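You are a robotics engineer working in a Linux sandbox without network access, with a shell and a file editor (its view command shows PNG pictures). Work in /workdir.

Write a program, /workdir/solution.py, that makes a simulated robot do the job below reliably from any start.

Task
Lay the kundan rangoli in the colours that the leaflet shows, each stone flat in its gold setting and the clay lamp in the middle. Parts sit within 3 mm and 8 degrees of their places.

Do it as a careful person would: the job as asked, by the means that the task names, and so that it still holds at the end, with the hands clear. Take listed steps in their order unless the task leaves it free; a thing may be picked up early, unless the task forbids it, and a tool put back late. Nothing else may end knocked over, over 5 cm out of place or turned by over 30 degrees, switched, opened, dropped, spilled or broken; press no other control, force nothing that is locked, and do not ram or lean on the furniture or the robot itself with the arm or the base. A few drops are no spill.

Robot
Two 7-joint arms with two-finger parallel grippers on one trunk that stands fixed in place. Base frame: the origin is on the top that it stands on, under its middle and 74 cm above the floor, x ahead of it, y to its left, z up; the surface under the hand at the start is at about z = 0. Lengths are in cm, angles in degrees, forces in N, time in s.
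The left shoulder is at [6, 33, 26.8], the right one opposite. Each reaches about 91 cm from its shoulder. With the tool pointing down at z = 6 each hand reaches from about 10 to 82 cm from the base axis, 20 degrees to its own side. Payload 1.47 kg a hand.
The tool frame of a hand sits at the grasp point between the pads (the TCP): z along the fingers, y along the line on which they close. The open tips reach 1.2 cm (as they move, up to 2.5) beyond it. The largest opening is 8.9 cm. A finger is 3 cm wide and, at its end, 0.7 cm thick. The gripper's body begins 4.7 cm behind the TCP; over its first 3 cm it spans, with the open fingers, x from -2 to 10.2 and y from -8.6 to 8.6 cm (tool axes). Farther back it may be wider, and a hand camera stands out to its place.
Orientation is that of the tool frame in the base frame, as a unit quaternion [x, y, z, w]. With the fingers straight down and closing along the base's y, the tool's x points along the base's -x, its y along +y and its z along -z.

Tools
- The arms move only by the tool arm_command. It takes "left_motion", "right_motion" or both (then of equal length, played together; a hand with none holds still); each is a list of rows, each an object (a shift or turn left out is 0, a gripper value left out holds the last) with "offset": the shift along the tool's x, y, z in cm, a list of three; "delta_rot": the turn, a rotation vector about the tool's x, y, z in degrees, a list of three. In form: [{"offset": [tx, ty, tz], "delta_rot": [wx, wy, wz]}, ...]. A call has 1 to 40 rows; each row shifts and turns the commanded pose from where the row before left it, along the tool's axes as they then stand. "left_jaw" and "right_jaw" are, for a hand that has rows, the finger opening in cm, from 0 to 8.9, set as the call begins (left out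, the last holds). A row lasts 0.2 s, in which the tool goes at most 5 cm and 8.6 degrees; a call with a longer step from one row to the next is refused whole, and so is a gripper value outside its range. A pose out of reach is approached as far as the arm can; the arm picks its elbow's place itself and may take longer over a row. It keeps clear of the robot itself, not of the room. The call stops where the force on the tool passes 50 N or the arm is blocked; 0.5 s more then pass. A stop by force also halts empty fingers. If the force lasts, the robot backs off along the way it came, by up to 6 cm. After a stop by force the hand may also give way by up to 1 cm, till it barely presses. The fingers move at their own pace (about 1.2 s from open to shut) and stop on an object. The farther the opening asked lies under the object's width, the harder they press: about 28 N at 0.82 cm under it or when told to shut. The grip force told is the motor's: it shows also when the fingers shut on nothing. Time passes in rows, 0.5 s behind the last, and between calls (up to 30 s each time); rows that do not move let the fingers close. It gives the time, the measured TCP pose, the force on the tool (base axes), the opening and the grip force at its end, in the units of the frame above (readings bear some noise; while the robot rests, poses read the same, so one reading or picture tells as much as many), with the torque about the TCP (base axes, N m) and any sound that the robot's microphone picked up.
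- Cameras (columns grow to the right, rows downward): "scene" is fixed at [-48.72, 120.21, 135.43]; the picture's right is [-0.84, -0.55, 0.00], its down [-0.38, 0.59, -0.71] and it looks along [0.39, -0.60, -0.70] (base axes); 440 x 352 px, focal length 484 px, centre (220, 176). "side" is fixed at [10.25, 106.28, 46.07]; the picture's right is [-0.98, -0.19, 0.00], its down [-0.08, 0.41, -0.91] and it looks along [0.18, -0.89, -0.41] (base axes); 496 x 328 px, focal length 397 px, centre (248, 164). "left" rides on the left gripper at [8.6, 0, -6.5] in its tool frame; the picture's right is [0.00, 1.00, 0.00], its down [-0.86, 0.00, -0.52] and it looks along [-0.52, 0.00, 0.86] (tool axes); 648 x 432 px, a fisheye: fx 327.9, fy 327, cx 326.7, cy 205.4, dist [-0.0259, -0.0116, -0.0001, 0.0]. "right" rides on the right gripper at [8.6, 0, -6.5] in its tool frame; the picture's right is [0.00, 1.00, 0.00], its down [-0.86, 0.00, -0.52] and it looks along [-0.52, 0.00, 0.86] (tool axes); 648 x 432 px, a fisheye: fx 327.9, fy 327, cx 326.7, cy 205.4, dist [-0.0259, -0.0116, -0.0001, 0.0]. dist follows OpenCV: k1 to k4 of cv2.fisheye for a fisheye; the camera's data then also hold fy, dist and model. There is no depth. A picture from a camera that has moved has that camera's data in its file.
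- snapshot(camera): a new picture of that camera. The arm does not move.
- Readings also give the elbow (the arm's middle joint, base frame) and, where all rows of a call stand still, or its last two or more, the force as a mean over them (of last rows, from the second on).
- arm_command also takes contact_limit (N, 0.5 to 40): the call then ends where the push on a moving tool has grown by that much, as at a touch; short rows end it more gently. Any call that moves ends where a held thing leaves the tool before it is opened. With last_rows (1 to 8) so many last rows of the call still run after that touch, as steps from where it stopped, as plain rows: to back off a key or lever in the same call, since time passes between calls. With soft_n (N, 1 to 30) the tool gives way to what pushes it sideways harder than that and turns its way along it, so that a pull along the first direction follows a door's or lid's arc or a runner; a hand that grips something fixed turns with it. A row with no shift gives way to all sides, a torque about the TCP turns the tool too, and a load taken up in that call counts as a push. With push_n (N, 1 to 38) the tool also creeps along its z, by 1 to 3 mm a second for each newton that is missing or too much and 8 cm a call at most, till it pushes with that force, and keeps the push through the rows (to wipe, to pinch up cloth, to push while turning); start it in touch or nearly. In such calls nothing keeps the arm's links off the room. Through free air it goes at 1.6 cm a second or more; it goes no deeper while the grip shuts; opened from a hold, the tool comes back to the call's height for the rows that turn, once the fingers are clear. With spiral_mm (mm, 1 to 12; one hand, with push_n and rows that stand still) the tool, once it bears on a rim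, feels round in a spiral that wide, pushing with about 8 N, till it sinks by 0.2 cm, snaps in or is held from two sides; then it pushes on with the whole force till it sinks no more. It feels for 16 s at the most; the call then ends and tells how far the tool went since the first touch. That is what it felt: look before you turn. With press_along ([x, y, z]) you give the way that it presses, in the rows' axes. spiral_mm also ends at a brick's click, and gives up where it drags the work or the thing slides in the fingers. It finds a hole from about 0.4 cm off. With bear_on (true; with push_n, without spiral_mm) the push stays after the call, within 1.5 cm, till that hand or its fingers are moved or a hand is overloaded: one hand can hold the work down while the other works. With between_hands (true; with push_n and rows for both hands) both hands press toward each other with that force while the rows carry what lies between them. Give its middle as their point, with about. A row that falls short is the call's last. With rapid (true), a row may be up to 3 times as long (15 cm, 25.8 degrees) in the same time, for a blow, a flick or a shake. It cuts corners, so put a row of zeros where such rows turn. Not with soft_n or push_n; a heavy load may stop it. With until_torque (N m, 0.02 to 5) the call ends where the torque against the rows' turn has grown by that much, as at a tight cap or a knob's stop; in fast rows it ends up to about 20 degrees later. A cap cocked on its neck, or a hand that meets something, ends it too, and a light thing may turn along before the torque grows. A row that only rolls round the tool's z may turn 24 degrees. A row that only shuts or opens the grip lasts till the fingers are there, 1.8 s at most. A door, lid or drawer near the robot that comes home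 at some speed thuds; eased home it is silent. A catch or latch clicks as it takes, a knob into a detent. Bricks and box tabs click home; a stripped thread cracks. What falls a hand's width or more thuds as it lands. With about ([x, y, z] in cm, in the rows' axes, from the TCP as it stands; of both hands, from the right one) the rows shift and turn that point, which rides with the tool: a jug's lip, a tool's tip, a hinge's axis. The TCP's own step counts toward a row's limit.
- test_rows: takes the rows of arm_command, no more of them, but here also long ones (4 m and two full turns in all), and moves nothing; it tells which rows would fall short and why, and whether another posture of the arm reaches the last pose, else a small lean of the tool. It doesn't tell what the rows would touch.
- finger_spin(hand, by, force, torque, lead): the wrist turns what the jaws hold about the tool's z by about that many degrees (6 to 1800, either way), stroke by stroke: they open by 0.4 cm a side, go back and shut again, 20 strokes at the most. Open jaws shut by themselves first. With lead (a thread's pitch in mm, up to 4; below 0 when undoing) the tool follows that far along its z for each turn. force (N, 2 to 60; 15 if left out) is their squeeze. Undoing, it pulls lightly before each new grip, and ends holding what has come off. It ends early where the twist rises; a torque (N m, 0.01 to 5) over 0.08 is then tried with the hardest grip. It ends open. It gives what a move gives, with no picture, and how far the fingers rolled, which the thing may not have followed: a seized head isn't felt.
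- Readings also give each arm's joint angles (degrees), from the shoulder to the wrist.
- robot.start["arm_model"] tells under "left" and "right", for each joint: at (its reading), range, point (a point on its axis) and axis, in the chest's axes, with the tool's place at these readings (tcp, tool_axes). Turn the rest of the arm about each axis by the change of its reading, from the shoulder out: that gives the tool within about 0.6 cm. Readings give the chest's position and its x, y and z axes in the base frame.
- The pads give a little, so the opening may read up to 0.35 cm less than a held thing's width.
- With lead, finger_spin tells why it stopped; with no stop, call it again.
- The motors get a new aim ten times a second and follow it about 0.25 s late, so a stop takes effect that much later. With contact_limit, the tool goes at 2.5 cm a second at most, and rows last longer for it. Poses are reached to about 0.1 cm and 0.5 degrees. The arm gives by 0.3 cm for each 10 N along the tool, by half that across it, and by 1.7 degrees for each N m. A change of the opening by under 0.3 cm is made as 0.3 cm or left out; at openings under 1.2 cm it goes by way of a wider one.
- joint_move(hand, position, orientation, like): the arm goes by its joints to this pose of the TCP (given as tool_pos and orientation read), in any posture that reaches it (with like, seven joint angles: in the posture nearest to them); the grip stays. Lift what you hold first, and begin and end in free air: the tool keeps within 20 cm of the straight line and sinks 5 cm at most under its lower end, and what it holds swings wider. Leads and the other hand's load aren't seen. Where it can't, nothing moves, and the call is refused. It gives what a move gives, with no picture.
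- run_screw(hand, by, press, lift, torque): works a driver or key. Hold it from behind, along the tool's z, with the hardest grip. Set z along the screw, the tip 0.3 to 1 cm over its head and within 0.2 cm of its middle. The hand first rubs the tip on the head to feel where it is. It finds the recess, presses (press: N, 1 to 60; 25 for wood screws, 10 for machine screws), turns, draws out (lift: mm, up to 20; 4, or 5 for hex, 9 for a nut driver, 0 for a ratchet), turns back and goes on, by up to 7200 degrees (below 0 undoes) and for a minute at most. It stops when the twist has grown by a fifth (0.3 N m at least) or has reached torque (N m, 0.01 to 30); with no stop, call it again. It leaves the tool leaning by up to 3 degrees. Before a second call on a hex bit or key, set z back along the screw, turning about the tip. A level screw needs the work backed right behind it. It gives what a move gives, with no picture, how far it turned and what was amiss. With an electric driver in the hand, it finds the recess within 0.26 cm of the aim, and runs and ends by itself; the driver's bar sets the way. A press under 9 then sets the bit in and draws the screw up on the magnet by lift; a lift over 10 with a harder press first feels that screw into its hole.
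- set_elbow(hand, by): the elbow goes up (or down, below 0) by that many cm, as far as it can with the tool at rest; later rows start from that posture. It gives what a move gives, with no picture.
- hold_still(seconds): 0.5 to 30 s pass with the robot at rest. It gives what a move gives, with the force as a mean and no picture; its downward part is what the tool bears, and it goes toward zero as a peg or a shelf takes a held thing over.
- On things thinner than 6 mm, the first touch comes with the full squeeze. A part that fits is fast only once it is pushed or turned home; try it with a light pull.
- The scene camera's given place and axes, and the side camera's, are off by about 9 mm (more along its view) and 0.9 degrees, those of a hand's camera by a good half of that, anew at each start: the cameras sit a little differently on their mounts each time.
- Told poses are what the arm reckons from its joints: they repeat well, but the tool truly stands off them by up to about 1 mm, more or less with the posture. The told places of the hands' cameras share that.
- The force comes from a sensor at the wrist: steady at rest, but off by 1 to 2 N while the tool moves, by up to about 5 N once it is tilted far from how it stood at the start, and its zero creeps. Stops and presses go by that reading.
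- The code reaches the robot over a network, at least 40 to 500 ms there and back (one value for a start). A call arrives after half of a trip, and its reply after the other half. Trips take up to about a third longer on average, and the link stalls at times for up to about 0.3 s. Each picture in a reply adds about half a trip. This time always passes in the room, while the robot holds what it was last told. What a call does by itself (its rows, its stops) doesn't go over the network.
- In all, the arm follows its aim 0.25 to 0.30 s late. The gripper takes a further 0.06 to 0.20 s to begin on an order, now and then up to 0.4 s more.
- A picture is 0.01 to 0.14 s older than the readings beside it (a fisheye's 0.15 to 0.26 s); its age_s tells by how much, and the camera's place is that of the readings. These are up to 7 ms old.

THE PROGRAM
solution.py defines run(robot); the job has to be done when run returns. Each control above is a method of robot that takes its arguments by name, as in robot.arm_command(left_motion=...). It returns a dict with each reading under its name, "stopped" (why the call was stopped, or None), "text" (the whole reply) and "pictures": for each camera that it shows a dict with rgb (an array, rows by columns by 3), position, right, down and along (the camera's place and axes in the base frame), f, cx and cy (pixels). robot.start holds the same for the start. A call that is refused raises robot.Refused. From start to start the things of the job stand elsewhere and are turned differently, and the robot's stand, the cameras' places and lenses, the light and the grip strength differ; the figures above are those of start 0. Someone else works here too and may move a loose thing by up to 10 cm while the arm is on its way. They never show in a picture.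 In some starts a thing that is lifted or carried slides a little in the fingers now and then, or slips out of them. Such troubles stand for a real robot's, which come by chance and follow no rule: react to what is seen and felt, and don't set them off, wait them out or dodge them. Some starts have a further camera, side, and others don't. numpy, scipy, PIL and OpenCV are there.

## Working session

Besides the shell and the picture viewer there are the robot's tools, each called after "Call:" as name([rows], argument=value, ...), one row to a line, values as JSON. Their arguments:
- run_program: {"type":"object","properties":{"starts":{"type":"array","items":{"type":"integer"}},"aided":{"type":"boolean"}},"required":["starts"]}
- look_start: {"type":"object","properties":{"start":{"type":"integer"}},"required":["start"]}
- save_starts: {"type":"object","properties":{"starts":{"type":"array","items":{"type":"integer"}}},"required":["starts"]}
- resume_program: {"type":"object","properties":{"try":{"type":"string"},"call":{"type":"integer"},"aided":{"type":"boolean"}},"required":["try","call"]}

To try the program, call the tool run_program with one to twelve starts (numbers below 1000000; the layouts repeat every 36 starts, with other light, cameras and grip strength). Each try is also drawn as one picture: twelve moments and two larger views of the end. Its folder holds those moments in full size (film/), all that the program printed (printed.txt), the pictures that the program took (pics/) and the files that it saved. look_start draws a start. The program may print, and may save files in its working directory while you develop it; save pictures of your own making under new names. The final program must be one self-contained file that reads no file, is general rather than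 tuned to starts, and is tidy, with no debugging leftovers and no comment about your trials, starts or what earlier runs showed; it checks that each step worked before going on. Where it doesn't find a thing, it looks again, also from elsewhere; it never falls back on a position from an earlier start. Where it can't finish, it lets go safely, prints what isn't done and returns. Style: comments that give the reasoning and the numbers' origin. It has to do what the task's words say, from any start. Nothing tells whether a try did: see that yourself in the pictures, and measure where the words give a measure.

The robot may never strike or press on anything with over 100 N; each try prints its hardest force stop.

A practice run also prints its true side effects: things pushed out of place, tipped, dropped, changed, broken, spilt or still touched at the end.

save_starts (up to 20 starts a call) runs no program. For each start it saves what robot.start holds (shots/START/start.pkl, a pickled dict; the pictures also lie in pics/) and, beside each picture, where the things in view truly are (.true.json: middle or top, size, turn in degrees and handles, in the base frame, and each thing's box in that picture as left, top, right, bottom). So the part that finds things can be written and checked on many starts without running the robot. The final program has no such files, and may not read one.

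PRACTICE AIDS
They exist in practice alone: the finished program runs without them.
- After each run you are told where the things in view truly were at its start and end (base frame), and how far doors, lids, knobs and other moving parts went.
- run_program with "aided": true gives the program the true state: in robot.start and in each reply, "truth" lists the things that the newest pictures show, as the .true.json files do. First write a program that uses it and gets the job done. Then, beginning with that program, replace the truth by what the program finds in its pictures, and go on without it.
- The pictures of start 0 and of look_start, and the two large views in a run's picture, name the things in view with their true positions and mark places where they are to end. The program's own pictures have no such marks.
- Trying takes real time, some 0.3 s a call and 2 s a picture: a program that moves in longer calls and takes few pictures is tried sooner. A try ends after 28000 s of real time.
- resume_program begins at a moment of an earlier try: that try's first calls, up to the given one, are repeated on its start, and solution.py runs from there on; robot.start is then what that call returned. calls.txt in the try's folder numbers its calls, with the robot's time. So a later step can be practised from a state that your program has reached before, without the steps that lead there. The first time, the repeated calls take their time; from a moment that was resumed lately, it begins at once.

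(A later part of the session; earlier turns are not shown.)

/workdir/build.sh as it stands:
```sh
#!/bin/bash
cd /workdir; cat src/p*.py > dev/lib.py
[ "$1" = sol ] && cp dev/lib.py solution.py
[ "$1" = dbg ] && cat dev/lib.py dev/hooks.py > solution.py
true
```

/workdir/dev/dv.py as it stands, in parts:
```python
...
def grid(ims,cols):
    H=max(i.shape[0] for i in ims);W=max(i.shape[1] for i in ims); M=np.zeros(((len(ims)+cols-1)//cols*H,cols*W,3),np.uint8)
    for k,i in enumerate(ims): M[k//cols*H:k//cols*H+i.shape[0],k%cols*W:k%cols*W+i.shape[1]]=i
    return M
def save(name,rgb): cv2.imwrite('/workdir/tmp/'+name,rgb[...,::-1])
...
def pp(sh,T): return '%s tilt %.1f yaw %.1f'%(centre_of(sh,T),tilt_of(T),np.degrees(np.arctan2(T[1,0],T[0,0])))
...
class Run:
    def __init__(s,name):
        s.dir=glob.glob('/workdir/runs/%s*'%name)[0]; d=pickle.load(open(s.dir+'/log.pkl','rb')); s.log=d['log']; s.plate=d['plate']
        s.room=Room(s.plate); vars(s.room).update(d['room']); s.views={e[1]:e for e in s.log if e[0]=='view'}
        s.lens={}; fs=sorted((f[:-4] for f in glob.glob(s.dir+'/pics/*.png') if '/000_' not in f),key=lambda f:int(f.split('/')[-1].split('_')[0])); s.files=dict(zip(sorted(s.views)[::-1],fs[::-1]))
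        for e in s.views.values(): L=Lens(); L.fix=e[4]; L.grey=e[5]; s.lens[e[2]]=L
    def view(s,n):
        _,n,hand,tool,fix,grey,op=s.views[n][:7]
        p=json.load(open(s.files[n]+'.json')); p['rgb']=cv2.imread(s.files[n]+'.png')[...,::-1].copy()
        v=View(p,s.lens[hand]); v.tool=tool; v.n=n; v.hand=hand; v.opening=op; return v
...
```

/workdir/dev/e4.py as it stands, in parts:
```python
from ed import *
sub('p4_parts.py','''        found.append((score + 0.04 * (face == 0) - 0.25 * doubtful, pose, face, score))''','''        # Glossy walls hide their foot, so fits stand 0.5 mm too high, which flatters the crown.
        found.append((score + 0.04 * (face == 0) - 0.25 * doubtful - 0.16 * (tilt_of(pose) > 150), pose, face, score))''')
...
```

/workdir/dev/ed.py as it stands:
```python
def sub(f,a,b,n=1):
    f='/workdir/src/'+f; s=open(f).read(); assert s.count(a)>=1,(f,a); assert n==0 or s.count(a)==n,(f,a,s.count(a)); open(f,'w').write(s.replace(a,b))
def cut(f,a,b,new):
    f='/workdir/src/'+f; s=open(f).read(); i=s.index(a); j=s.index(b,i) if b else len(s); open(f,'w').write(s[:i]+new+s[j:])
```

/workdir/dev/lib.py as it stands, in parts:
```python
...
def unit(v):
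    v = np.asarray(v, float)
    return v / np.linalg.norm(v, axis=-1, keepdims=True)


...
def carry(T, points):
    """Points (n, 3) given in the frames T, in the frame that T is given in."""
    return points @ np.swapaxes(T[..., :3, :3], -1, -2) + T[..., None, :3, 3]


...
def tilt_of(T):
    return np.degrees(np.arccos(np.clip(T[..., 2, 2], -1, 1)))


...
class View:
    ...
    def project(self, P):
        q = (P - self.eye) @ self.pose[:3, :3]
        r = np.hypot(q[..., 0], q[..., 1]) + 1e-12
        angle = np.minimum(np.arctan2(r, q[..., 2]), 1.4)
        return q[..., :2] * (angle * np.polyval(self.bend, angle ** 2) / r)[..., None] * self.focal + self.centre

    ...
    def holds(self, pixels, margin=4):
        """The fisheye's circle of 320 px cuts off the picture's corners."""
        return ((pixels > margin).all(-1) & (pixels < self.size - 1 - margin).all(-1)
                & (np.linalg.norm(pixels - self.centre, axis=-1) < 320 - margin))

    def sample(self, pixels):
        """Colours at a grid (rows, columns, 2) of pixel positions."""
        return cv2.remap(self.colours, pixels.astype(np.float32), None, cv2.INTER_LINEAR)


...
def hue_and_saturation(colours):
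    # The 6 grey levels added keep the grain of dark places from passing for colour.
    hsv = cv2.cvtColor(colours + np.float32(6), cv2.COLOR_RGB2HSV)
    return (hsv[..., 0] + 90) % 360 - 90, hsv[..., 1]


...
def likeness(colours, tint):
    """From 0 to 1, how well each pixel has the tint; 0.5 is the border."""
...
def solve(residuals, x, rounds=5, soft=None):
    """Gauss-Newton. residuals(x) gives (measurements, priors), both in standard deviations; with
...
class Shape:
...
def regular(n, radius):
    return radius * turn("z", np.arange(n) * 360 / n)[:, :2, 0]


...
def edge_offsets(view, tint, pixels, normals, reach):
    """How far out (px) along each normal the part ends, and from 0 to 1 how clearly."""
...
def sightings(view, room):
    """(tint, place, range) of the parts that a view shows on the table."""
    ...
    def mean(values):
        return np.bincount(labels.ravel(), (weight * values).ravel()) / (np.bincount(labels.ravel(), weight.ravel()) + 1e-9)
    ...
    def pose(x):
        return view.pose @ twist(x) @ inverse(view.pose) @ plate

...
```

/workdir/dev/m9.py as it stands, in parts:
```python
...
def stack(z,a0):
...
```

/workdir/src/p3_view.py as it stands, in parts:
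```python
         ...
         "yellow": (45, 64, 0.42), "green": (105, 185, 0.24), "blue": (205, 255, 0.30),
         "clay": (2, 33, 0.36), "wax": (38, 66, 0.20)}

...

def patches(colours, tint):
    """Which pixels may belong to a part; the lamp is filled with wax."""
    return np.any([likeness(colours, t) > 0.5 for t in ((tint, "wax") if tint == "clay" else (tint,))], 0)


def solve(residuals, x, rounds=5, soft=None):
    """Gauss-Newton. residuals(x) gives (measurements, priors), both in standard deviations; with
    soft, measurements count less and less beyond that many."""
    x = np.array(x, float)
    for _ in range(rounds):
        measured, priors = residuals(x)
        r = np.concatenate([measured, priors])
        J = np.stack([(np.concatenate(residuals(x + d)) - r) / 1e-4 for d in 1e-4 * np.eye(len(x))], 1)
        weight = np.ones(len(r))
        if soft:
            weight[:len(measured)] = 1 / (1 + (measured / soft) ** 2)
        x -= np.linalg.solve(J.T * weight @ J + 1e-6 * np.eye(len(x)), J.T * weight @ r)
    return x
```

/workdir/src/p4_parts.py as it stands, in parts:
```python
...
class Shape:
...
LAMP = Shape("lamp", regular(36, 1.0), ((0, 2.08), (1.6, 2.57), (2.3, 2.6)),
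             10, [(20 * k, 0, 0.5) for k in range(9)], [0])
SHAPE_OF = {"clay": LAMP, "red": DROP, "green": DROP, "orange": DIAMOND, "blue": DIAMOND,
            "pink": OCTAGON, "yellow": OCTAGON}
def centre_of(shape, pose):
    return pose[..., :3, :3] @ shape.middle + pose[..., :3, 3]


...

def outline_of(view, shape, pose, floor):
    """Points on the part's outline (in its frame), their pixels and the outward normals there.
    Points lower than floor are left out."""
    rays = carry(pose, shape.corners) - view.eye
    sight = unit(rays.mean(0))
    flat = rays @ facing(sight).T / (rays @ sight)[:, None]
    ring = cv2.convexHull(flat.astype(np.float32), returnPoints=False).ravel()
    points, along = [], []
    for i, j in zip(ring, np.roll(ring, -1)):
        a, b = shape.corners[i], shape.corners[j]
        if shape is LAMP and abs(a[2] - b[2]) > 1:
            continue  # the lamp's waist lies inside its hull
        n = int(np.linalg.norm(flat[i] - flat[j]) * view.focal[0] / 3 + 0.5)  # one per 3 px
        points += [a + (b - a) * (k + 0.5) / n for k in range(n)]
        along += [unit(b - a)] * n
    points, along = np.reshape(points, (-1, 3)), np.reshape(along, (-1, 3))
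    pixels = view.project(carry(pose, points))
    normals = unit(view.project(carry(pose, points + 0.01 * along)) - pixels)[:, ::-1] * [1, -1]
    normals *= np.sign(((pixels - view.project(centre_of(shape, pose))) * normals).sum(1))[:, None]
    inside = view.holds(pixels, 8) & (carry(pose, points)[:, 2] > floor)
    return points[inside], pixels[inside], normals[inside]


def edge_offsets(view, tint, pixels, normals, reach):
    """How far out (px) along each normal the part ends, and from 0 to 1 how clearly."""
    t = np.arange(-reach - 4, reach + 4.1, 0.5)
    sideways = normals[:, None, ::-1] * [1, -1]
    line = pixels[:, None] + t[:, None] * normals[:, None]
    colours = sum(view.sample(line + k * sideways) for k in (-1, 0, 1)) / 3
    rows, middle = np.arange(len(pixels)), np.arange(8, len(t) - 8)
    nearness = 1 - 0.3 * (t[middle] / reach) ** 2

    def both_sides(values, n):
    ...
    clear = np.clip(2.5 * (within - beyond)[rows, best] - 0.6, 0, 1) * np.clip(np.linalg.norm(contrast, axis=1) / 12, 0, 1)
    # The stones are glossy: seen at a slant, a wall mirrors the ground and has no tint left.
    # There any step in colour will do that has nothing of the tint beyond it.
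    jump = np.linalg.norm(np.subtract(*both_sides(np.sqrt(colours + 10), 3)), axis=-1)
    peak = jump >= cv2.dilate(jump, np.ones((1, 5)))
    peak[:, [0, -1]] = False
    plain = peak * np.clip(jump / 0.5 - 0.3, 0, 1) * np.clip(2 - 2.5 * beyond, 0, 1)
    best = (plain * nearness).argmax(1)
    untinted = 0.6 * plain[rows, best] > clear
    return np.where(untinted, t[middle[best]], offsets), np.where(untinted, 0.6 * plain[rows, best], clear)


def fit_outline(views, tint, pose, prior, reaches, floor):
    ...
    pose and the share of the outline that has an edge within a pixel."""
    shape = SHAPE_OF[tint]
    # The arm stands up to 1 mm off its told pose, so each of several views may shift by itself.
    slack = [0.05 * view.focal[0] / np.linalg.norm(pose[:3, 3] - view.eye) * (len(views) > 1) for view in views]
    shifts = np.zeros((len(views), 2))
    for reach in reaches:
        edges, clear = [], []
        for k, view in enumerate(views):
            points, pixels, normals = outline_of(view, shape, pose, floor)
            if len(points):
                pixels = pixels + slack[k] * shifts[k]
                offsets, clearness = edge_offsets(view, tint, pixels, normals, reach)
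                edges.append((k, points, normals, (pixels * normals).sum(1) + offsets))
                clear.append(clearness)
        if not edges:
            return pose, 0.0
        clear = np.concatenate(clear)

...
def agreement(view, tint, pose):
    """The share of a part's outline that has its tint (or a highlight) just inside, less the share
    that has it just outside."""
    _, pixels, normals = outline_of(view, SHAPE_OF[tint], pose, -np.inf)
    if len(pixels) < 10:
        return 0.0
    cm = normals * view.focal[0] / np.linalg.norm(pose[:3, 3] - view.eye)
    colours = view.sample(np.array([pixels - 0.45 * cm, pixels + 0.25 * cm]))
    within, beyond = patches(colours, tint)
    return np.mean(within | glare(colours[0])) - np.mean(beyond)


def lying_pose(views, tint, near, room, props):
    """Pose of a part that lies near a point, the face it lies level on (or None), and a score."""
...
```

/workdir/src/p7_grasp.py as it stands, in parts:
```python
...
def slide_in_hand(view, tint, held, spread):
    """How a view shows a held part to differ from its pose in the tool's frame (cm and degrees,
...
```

View /workdir/tmp/a.png

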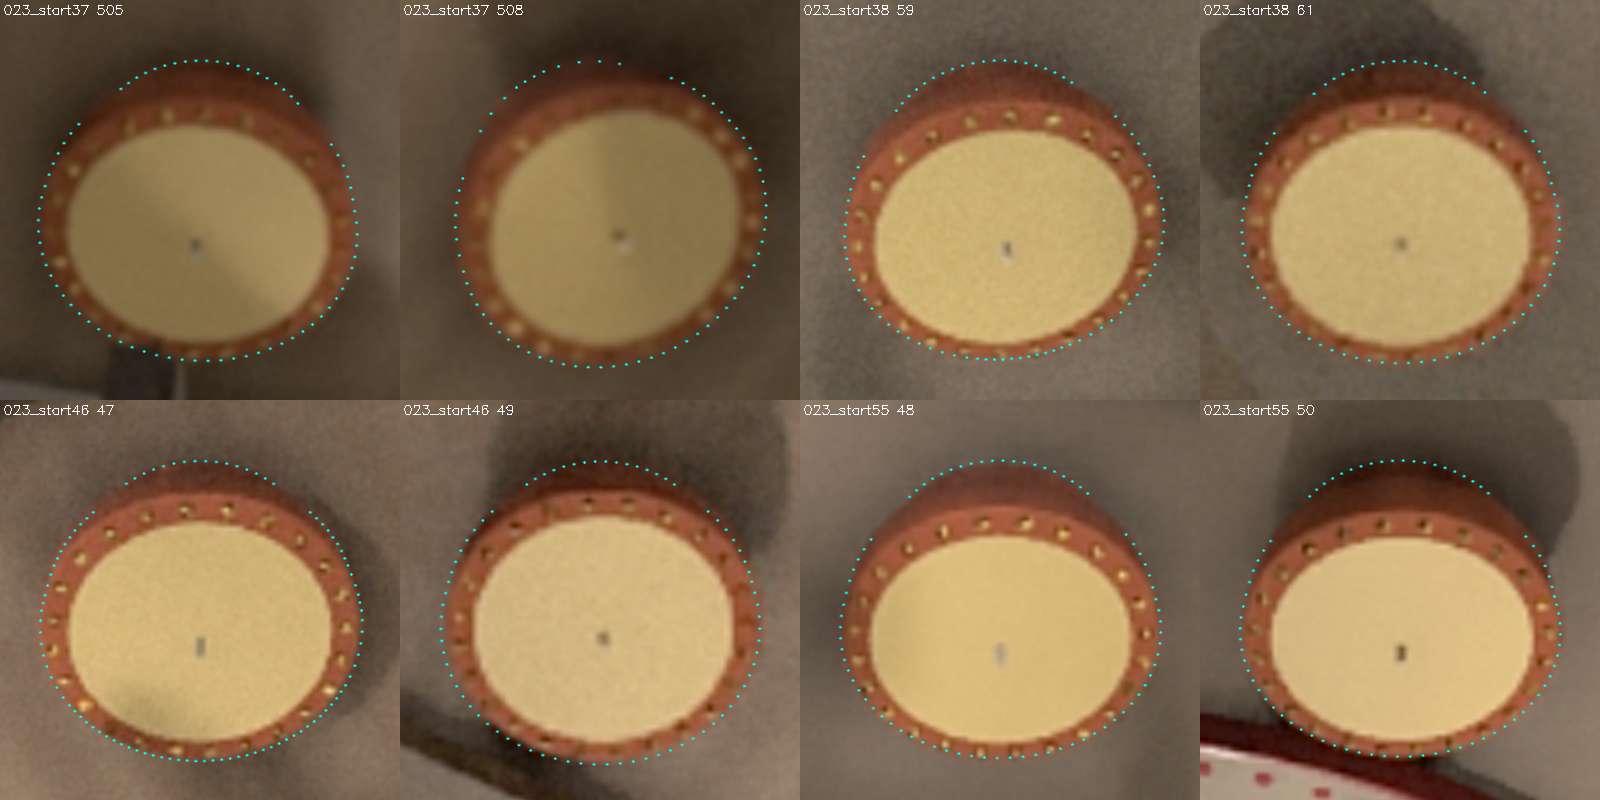

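```bash
cd /workdir/dev && cat > t_wax.py <<'EOF'
from dv import *
import os
for d in sorted(glob.glob('/workdir/runs/02[035]_start*')):
    name=os.path.basename(d)
    if not os.path.exists(d+'/log.pkl'): continue
    r=Run(name)
    L=[e for e in r.log if e[0]=='lying' and e[3]=='clay' and e[5][0] is not None]
    if not L: continue
    e=max(L,key=lambda e:e[5][2]*(tilt_of(e[5][0])<10)); T=e[5][0]
    data=[]; hs=[]
    for n in e[2]:
        v=r.view(n); ring=regular(72,1.0)
        def P(x): return np.c_[ring*x[0]+x[2:4],np.full(72,x[1])]
        px=v.project(carry(T,P(np.array([2.1,2.4,0,0])))); nr=unit(np.roll(px,1,0)-np.roll(px,-1,0))[:,::-1]*[1,-1]; nr*=np.sign(((px-px.mean(0))*nr).sum(1))[:,None]
        o,c=edge_offsets(v,'wax',px,nr,4); data.append((v,nr,(px*nr).sum(1)+o,c))
        h,s=hue_and_saturation(v.sample(np.array([px-6*nr,px+3*nr]))); hs.append([np.percentile(h[0],[5,95]),np.percentile(s[0],[5,95]),np.percentile(h[1],[5,50]),np.percentile(s[1],[5,50])])
    def res(x): return np.concatenate([((v.project(carry(T,P(x)))*nr).sum(1)-f)*c for v,nr,f,c in data]),x[2:]/0.02
    x=solve(res,[2.1,2.4,0,0],5,1)
    print(name,'%.2f'%e[5][2],x,'rms %.2f'%res(x)[0].std(),'clear %.2f'%np.mean([d[3] for d in data]),np.mean(hs,0).ravel())
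EOF
python t_wax.py
```

```text
020_start11 0.89 [ 2.11  2.4  -0.01  0.01] rms 0.33 clear 1.00 [54.27 56.19  0.25  0.27 14.85 20.8   0.46  0.57]
020_start13 0.91 [2.1  2.43 0.01 0.  ] rms 0.21 clear 1.00 [52.26 55.41  0.26  0.28 15.02 19.23  0.49  0.57]
020_start16 0.89 [ 2.1   2.42  0.   -0.  ] rms 0.15 clear 1.00 [53.82 55.57  0.26  0.29 14.17 20.83  0.45  0.58]
020_start21 0.92 [2.1  2.4  0.01 0.01] rms 0.19 clear 1.00 [52.26 57.16  0.26  0.3  14.99 20.96  0.49  0.6 ]
020_start31 0.85 [ 2.1   2.4  -0.01  0.01] rms 0.20 clear 1.00 [52.58 54.3   0.25  0.28 16.14 19.85  0.47  0.57]
020_start34 0.87 [ 2.1   2.42 -0.01  0.02] rms 0.25 clear 1.00 [53.12 55.88  0.28  0.3  15.43 20.07  0.47  0.59]
020_start6 0.93 [ 2.11  2.38 -0.   -0.01] rms 0.21 clear 1.00 [52.96 55.97  0.26  0.29 14.76 18.87  0.43  0.57]
020_start8 0.90 [ 2.1   2.43 -0.01  0.02] rms 0.21 clear 0.95 [52.87 56.29  0.25  0.27 14.25 20.56  0.41  0.58]
023_start37 0.53 [ 2.1   2.35 -0.01  0.01] rms 0.22 clear 1.00 [49.54 52.82  0.28  0.33 18.74 23.09  0.44  0.59]
023_start38 0.91 [ 2.1   2.43 -0.01  0.01] rms 0.16 clear 1.00 [52.32 56.96  0.26  0.3  14.86 19.03  0.47  0.58]
023_start46 0.72 [ 2.11  2.31  0.01 -0.04] rms 0.23 clear 1.00 [53.23 57.6   0.25  0.28 14.11 18.13  0.43  0.58]
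023_start50 0.83 [ 2.1   2.4  -0.01  0.01] rms 0.17 clear 1.00 [53.76 56.23  0.25  0.28 14.67 21.08  0.44  0.58]
023_start51 0.84 [ 2.1   2.41 -0.    0.01] rms 0.25 clear 1.00 [50.62 56.    0.29  0.31 15.73 21.57  0.47  0.57]
023_start53 0.85 [ 2.11  2.36 -0.   -0.02] rms 0.21 clear 1.00 [52.35 55.62  0.29  0.3  14.71 20.24  0.44  0.58]
023_start55 0.76 [ 2.1   2.44 -0.   -0.01] rms 0.36 clear 1.00 [53.8  55.9   0.27  0.28 14.27 19.11  0.46  0.58]
023_start56 0.90 [ 2.11  2.38 -0.01  0.  ] rms 0.18 clear 1.00 [53.74 56.16  0.26  0.29 14.48 20.4   0.49  0.57]
```

```bash
cd /workdir/dev && cat > t_wax2.py <<'EOF'
from dv import *
r=Run('023_start37'); P=np.array([61.17,-20.08,1.2]); ims=[]
for n in sorted(r.views):
    if n>82: break
    v=r.view(n); c=v.project(P); d=np.linalg.norm(P-v.eye)
    if not v.holds(c,10) or (P-v.eye)@v.pose[:3,2]<0: continue
    s=[(t,p) for t,p,_ in sightings(v,r.room) if np.linalg.norm(p-P)<5]
    print(n,'%.0f'%d,c,s)
    h=6*328/d; g=np.linspace(-h,h,160); uv=np.stack(np.meshgrid(g,g),-1)+c
    col=cv2.GaussianBlur(v.colours,(0,0),.8); col=cv2.remap(col,uv.astype(np.float32),None,cv2.INTER_LINEAR)
    m=np.zeros((160,160,3),np.uint8); m[likeness(col,'clay')>.5]=(200,60,30); m[likeness(col,'wax')>.5]=(250,230,120)
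    im=np.vstack([np.clip(col*1.5,0,255).astype(np.uint8),m]); cv2.putText(im,str(n),(3,14),0,.45,(255,255,255)); ims.append(im)
save('a.png',grid(ims,9))
EOF
python t_wax2.py
```

```text
2 63 [182.68 351.87] []
5 54 [172.89 379.86] []
7 52 [166.9 318. ] []
9 49 [598.6  328.95] []
17 36 [189.25 217.5 ] [('clay', array([ 61.41, -20.37,   1.15]))]
19 60 [ 17.61 190.1 ] []
29 55 [216.83 397.83] []
31 55 [138.43 309.79] []
33 49 [382.85 415.05] []
49 52 [165.77 390.2 ] []
51 60 [513.62 339.22] []
55 42 [272.22 309.54] [('clay', array([ 61.37, -20.14,   1.15]))]
57 20 [467.24 168.75] [('clay', array([ 61.51, -20.28,   1.15]))]
59 25 [255.57 186.06] [('clay', array([ 61.15, -19.66,   1.15]))]
61 34 [385.02 239.6 ] [('clay', array([ 61.47, -19.65,   1.15]))]
63 19 [224.68 184.88] [('clay', array([ 61.29, -19.81,   1.15]))]
65 25 [483.77 111.98] [('clay', array([ 61.54, -20.29,   1.15]))]
67 18 [338.8  155.58] [('clay', array([ 61.14, -20.03,   1.15]))]
69 20 [245.2  194.86] [('clay', array([ 61.17, -19.74,   1.15]))]
72 26 [409.11 176.41] [('clay', array([ 61.53, -20.23,   1.15]))]
74 27 [284.02  19.45] []
76 38 [409.84 276.22] [('clay', array([ 61.28, -20.43,   1.15]))]
78 20 [493.44 141.01] [('clay', array([ 61.5 , -20.04,   1.15]))]
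80 25 [257.16 184.8 ] [('clay', array([ 61.17, -19.69,   1.15]))]
82 34 [384.11 238.52] [('clay', array([ 61.46, -19.67,   1.15]))]
```

View /workdir/tmp/a.png

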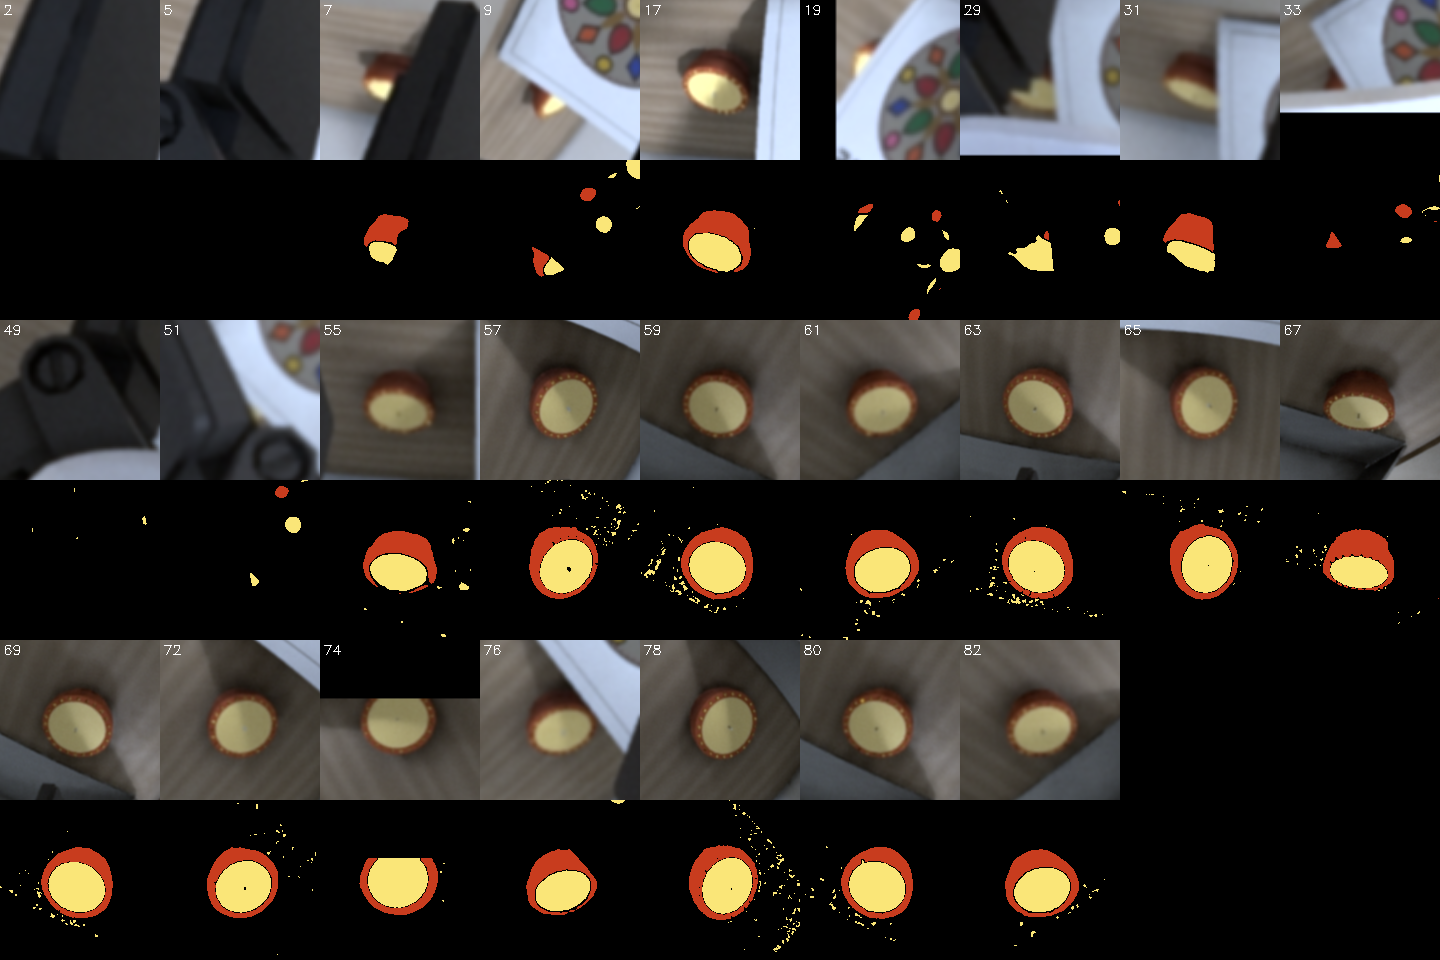

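```bash
cd /workdir/dev && cat > e1.py <<'EOF'
from ed import *
sub('p3_view.py','"wax": (38, 66, 0.20)}','"wax": (42, 75, 0.18)}')
cut('p3_view.py','def patches(colours, tint):','def solve(','''def patches(colours, tint):
    """Which pixels may belong to a part. The lamp's clay blurs into the paler wax that fills it."""
    found = likeness(colours, tint) > 0.5
    if tint == "clay":
        hue, saturation = hue_and_saturation(colours)
        found |= (hue > 30) & (hue < 75) & (saturation > np.interp(hue, [30, 47], [0.36, 0.2]))
    return found


''')
sub('p4_parts.py','''SHAPE_OF = {"clay"''','''WAX = Shape("wax", regular(36, 2.1), ((2.39, 1), (2.4, 1)), 10, [], [])  # the lamp's, in the lamp's frame
SHAPE_OF = {"clay"''')
sub('p4_parts.py','''def outline_of(view, shape, pose, floor):''','''def surest(view, tint, pose):
    """The shape and the tint to tell a part's outline by. The lamp's clay fades into the wood and
    its own shadow, but the wax has a crisp edge, unless it is seen more than 66 degrees aslant."""
    if tint == "clay" and unit(view.eye - pose[:3, 3]) @ pose[:3, 2] > 0.4:
        return WAX, "wax"
    return SHAPE_OF[tint], tint


def outline_of(view, shape, pose, floor):''')
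sub('p4_parts.py','''((pixels - view.project(centre_of(shape, pose))) * normals)''','''((pixels - view.project(view.eye + sight)) * normals)''')
sub('p4_parts.py','''    untinted = 0.6 * plain[rows, best] > clear
''','''    untinted = (0.6 * plain[rows, best] > clear) & (tint != "wax")
''')
sub('p4_parts.py','''            points, pixels, normals = outline_of(view, shape, pose, floor)
''','''            body, colour = surest(view, tint, pose)
            points, pixels, normals = outline_of(view, body, pose, floor)
''')
sub('p4_parts.py','''edge_offsets(view, tint, pixels, normals, reach)
                edges''','''edge_offsets(view, colour, pixels, normals, reach)
                edges''')
sub('p4_parts.py','''    _, pixels, normals = outline_of(view, SHAPE_OF[tint], pose, -np.inf)
''','''    shape, tint = surest(view, tint, pose)
    _, pixels, normals = outline_of(view, shape, pose, -np.inf)
''')
EOF
python e1.py && rm e1.py && cd .. && ./build.sh && cd dev && grep -n "patches\|\"wax\"" ../src/*.py && cat > t_wax3.py <<'EOF'
from dv import *
import os,time
for d in sorted(glob.glob('/workdir/runs/02[035]_start*')):
    name=os.path.basename(d)
    if not os.path.exists(d+'/log.pkl'): continue
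    r=Run(name)
    L=[e for e in r.log if e[0]=='lying' and e[3]=='clay']
    for e in L[:7]:
        t=time.time(); T,f,s=lying_pose([r.view(n) for n in e[2]],'clay',e[4],r.room,[])
        print(name,e[2],'old',None if e[5][0] is None else pp(LAMP,e[5][0])[:32],'%.2f'%e[5][2],'| new',None if T is None else pp(LAMP,T)[:32],f,'%.2f'%s)
    H=[e for e in r.log if e[0]=='held' and e[2]=='clay']
    for e in H[:2]:
        sl,s=slide_in_hand(r.view(e[1]),'clay',e[3],[0.1, 0.1, 0.01, 0.2, 2, 0.3]); print('    held',e[1],e[4][:3],'%.2f'%e[5],sl[:3],'%.1f %.2f'%(sl[4],s))
EOF
python t_wax3.py
```

```text
../src/p3_view.py:65:         "clay": (2, 33, 0.36), "wax": (42, 75, 0.18)}
../src/p3_view.py:89:def patches(colours, tint):
../src/p4_parts.py:53:WAX = Shape("wax", regular(36, 2.1), ((2.39, 1), (2.4, 1)), 10, [], [])  # the lamp's, in the lamp's frame
../src/p4_parts.py:81:    mask = cv2.morphologyEx(patches(colours, tint).astype(np.uint8), cv2.MORPH_OPEN, np.ones((3, 3)))
../src/p4_parts.py:125:        return WAX, "wax"
../src/p4_parts.py:181:    untinted = (0.6 * plain[rows, best] > clear) & (tint != "wax")
../src/p4_parts.py:249:    within, beyond = patches(colours, tint)
../src/p4_parts.py:286:        mask = (patches(colours, tint) & usable).astype(np.uint8)
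../src/p8_job.py:156:        return (not (patches(colours, part.tint) | glare(colours)).any() and not self.hidden(view, part.place)
020_start11 [49, 51] old [ 43.24 -34.81   1.96] tilt 24.0 0.80 | new [ 43.22 -34.78   1.94] tilt 23.3 None 0.91
020_start11 [62, 64] old [ 27.94 -24.88   2.12] tilt 0.1  0.89 | new [ 27.96 -24.87   2.16] tilt 0.1  0 0.80
    held 71 [-0.03  0.01  0.  ] 0.67 [-0.01  0.01 -0.  ] 0.1 0.94
    held 73 [ 0.02 -0.    0.  ] 0.68 [-0.01  0.   -0.  ] 0.0 0.95
020_start13 [49, 51] old [47.21 -9.04  2.11] tilt 0.1 yaw 0.91 | new [47.21 -9.03  2.15] tilt 0.1 yaw 0 0.82
    held 58 [-0.03  0.03  0.  ] 0.70 [-0.01  0.02 -0.  ] -0.1 0.91
    held 60 [0.02 0.03 0.  ] 0.77 [-0.01  0.02 -0.  ] -0.1 0.89
020_start16 [46, 48] old [ 40.26 -37.98   2.12] tilt 0.1  0.89 | new [ 40.26 -37.98   2.14] tilt 0.1  0 0.87
    held 56 [-0.04  0.01  0.  ] 0.65 [-0.03  0.02 -0.  ] -0.0 0.96
    held 58 [-0.04  0.01  0.  ] 0.69 [-0.03  0.02 -0.  ] -0.0 0.96
020_start21 [49, 51] old [ 44.71 -30.63   1.75] tilt 15.5 0.70 | new [ 44.7  -30.61   1.75] tilt 15.9 None 0.88
020_start21 [62, 64] old [ 38.2  -14.     2.08] tilt 0.1  0.92 | new [ 38.2  -14.01   2.12] tilt 0.1  0 0.90
    held 71 [-0.05 -0.    0.  ] 0.70 [-0.04  0.   -0.01] -0.2 0.94
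    held 73 [-0.01 -0.01  0.  ] 0.66 [-0.04  0.   -0.01] -0.2 0.94
020_start31 [46, 48] old [ 41.28 -50.61   1.21] tilt 0.1  0.85 | new [ 41.28 -50.6    1.22] tilt 0.1  0 0.91
    held 55 [-0.04  0.03  0.  ] 0.71 [-0.01  0.01 -0.  ] 0.2 0.97
    held 57 [-0.01  0.03  0.  ] 0.67 [-0.01  0.01 -0.  ] 0.2 0.97
020_start34 [47, 49] old [28.38 -6.83  2.12] tilt 0.1 yaw 0.87 | new [28.38 -6.79  2.16] tilt 0.1 yaw 0 0.81
    held 56 [-0.03  0.01 -0.  ] 0.69 [-0.01  0.01 -0.  ] -0.2 0.96
    held 58 [-0.02  0.   -0.  ] 0.64 [-0.02  0.01 -0.  ] -0.2 0.96
020_start6 [48, 50] old [ 26.83 -23.51   2.08] tilt 0.0  0.93 | new [ 26.84 -23.49   2.12] tilt 0.1  0 0.89
    held 57 [-0.05  0.02  0.  ] 0.77 [-0.03  0.02 -0.  ] 0.1 0.95
    held 59 [-0.02  0.01 -0.  ] 0.61 [-0.03  0.02 -0.  ] 0.1 0.95
020_start8 [46, 48] old [ 47.63 -29.5    2.11] tilt 0.1  0.90 | new [ 47.63 -29.5    2.14] tilt 0.2  0 0.85
    held 55 [-0.    0.01  0.  ] 0.71 [ 0.02  0.02 -0.  ] 0.1 0.97
    held 57 [0.03 0.01 0.  ] 0.65 [ 0.01  0.01 -0.  ] 0.1 0.96
023_start37 [57, 59] old [ 61.17 -20.07   1.33] tilt 0.1  0.45 | new [ 61.18 -20.07   1.22] tilt 0.1  0 0.90
023_start37 [63, 65] old [ 60.88 -20.15   2.25] tilt 149. 0.69 | new [ 61.17 -20.11   1.22] tilt 0.1  0 0.91
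023_start37 [69, 72] old [ 61.19 -20.08   1.23] tilt 0.1  0.50 | new [ 61.18 -20.08   1.19] tilt 0.0  0 0.96
023_start37 [78, 80] old [ 61.16 -20.11   1.35] tilt 0.1  0.37 | new [ 61.2  -20.07   1.21] tilt 0.0  0 0.91
023_start37 [84, 87] old [ 60.86 -20.17   2.26] tilt 148. 0.66 | new [ 61.15 -20.1    1.22] tilt 0.1  0 0.90
023_start37 [92, 95] old [ 61.16 -20.1    1.33] tilt 0.1  0.44 | new [ 61.16 -20.08   1.22] tilt 0.1  0 0.90
023_start37 [488, 491] old [ 61.1  -20.1    1.34] tilt 0.1  0.39 | new [ 61.15 -20.08   1.2 ] tilt 0.1  0 0.94
023_start38 [46, 48] old [ 51.75 -29.51   1.91] tilt 22.3 0.81 | new [ 51.72 -29.48   1.91] tilt 23.4 None 0.95
023_start38 [59, 61] old [ 46.04 -31.02   2.11] tilt 0.1  0.91 | new [ 46.04 -31.     2.14] tilt 0.1  0 0.87
023_start38 [74, 76] old [ 46.03 -22.92   2.13] tilt 0.1  0.84 | new [ 46.02 -22.92   2.14] tilt 0.1  0 0.84
    held 68 [-0.22  0.01 -0.01] 0.56 [-0.39  0.02 -0.01] -3.3 0.39
    held 83 [-0.05  0.03 -0.  ] 0.75 [-0.08  0.03 -0.01] -0.7 0.86
023_start46 [47, 49] old [ 41.1  -38.76   1.26] tilt 0.2  0.72 | new [ 41.08 -38.76   1.23] tilt 0.2  0 0.86
    held 56 [-0.03  0.02  0.01] 0.72 [-0.01  0.02 -0.  ] 0.1 0.98
    held 58 [-0.01  0.04  0.  ] 0.72 [-0.    0.02 -0.  ] 0.1 0.98
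023_start50 [49, 51] old [ 34.94 -33.3    2.13] tilt 0.1  0.83 | new [ 34.94 -33.29   2.14] tilt 0.1  0 0.87
    held 58 [-0.04  0.    0.  ] 0.70 [-0.03  0.01 -0.  ] -0.2 0.97
    held 60 [-0.01  0.    0.  ] 0.70 [-0.03  0.01 -0.  ] -0.3 0.97
023_start51 [49, 51] old [ 47.22 -13.99   2.14] tilt 0.1  0.84 | new [ 47.2  -13.97   2.16] tilt 0.2  0 0.82
    held 58 [-0.    0.03  0.  ] 0.69 [ 0.01  0.03 -0.  ] -0.2 0.95
    held 60 [0.08 0.04 0.  ] 0.69 [ 0.01  0.03 -0.  ] -0.2 0.95
023_start53 [46, 48] old [ 48.9  -27.67   2.12] tilt 0.0  0.85 | new [ 48.88 -27.67   2.11] tilt 0.1  0 0.92
    held 55 [-0.    0.01  0.  ] 0.73 [ 0.01  0.01 -0.  ] 0.1 0.98
    held 57 [0.01 0.03 0.  ] 0.70 [ 0.01  0.01 -0.  ] 0.1 0.98
023_start55 [48, 50] old [ 38.13 -21.73   3.49] tilt 90.0 0.13 | new [ 38.07 -21.89   2.15] tilt 0.1  0 0.82
023_start55 [48, 50, 52] old [ 38.07 -21.87   2.12] tilt 0.1  0.76 | new [ 38.06 -21.88   2.17] tilt 0.1  0 0.78
    held 60 [-0.01  0.02  0.  ] 0.72 [-0.    0.02 -0.  ] -0.1 0.96
    held 62 [0.03 0.03 0.  ] 0.69 [-0.    0.02 -0.  ] -0.1 0.96
023_start56 [46, 50] old [ 16.89 -25.28   1.67] tilt 12.9 0.83 | new [ 16.9  -25.26   1.7 ] tilt 13.8 None 0.85
023_start56 [64, 66] old [ 29.86 -33.03   2.11] tilt 0.0  0.90 | new [ 29.87 -33.     2.15] tilt 0.2  0 0.82
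    held 73 [-0.07  0.02 -0.  ] 0.73 [-0.06  0.03 -0.01] -0.1 0.92
    held 75 [-0.04  0.03 -0.  ] 0.69 [-0.06  0.03 -0.01] -0.1 0.92
```

```bash
cd /workdir && sed -i 's/((2.39, 1), (2.4, 1))/((2.44, 1), (2.45, 1))/' src/p4_parts.py && ./build.sh dbg && python -c "import ast;ast.parse(open('solution.py').read())"
```

```text
(no output)
```

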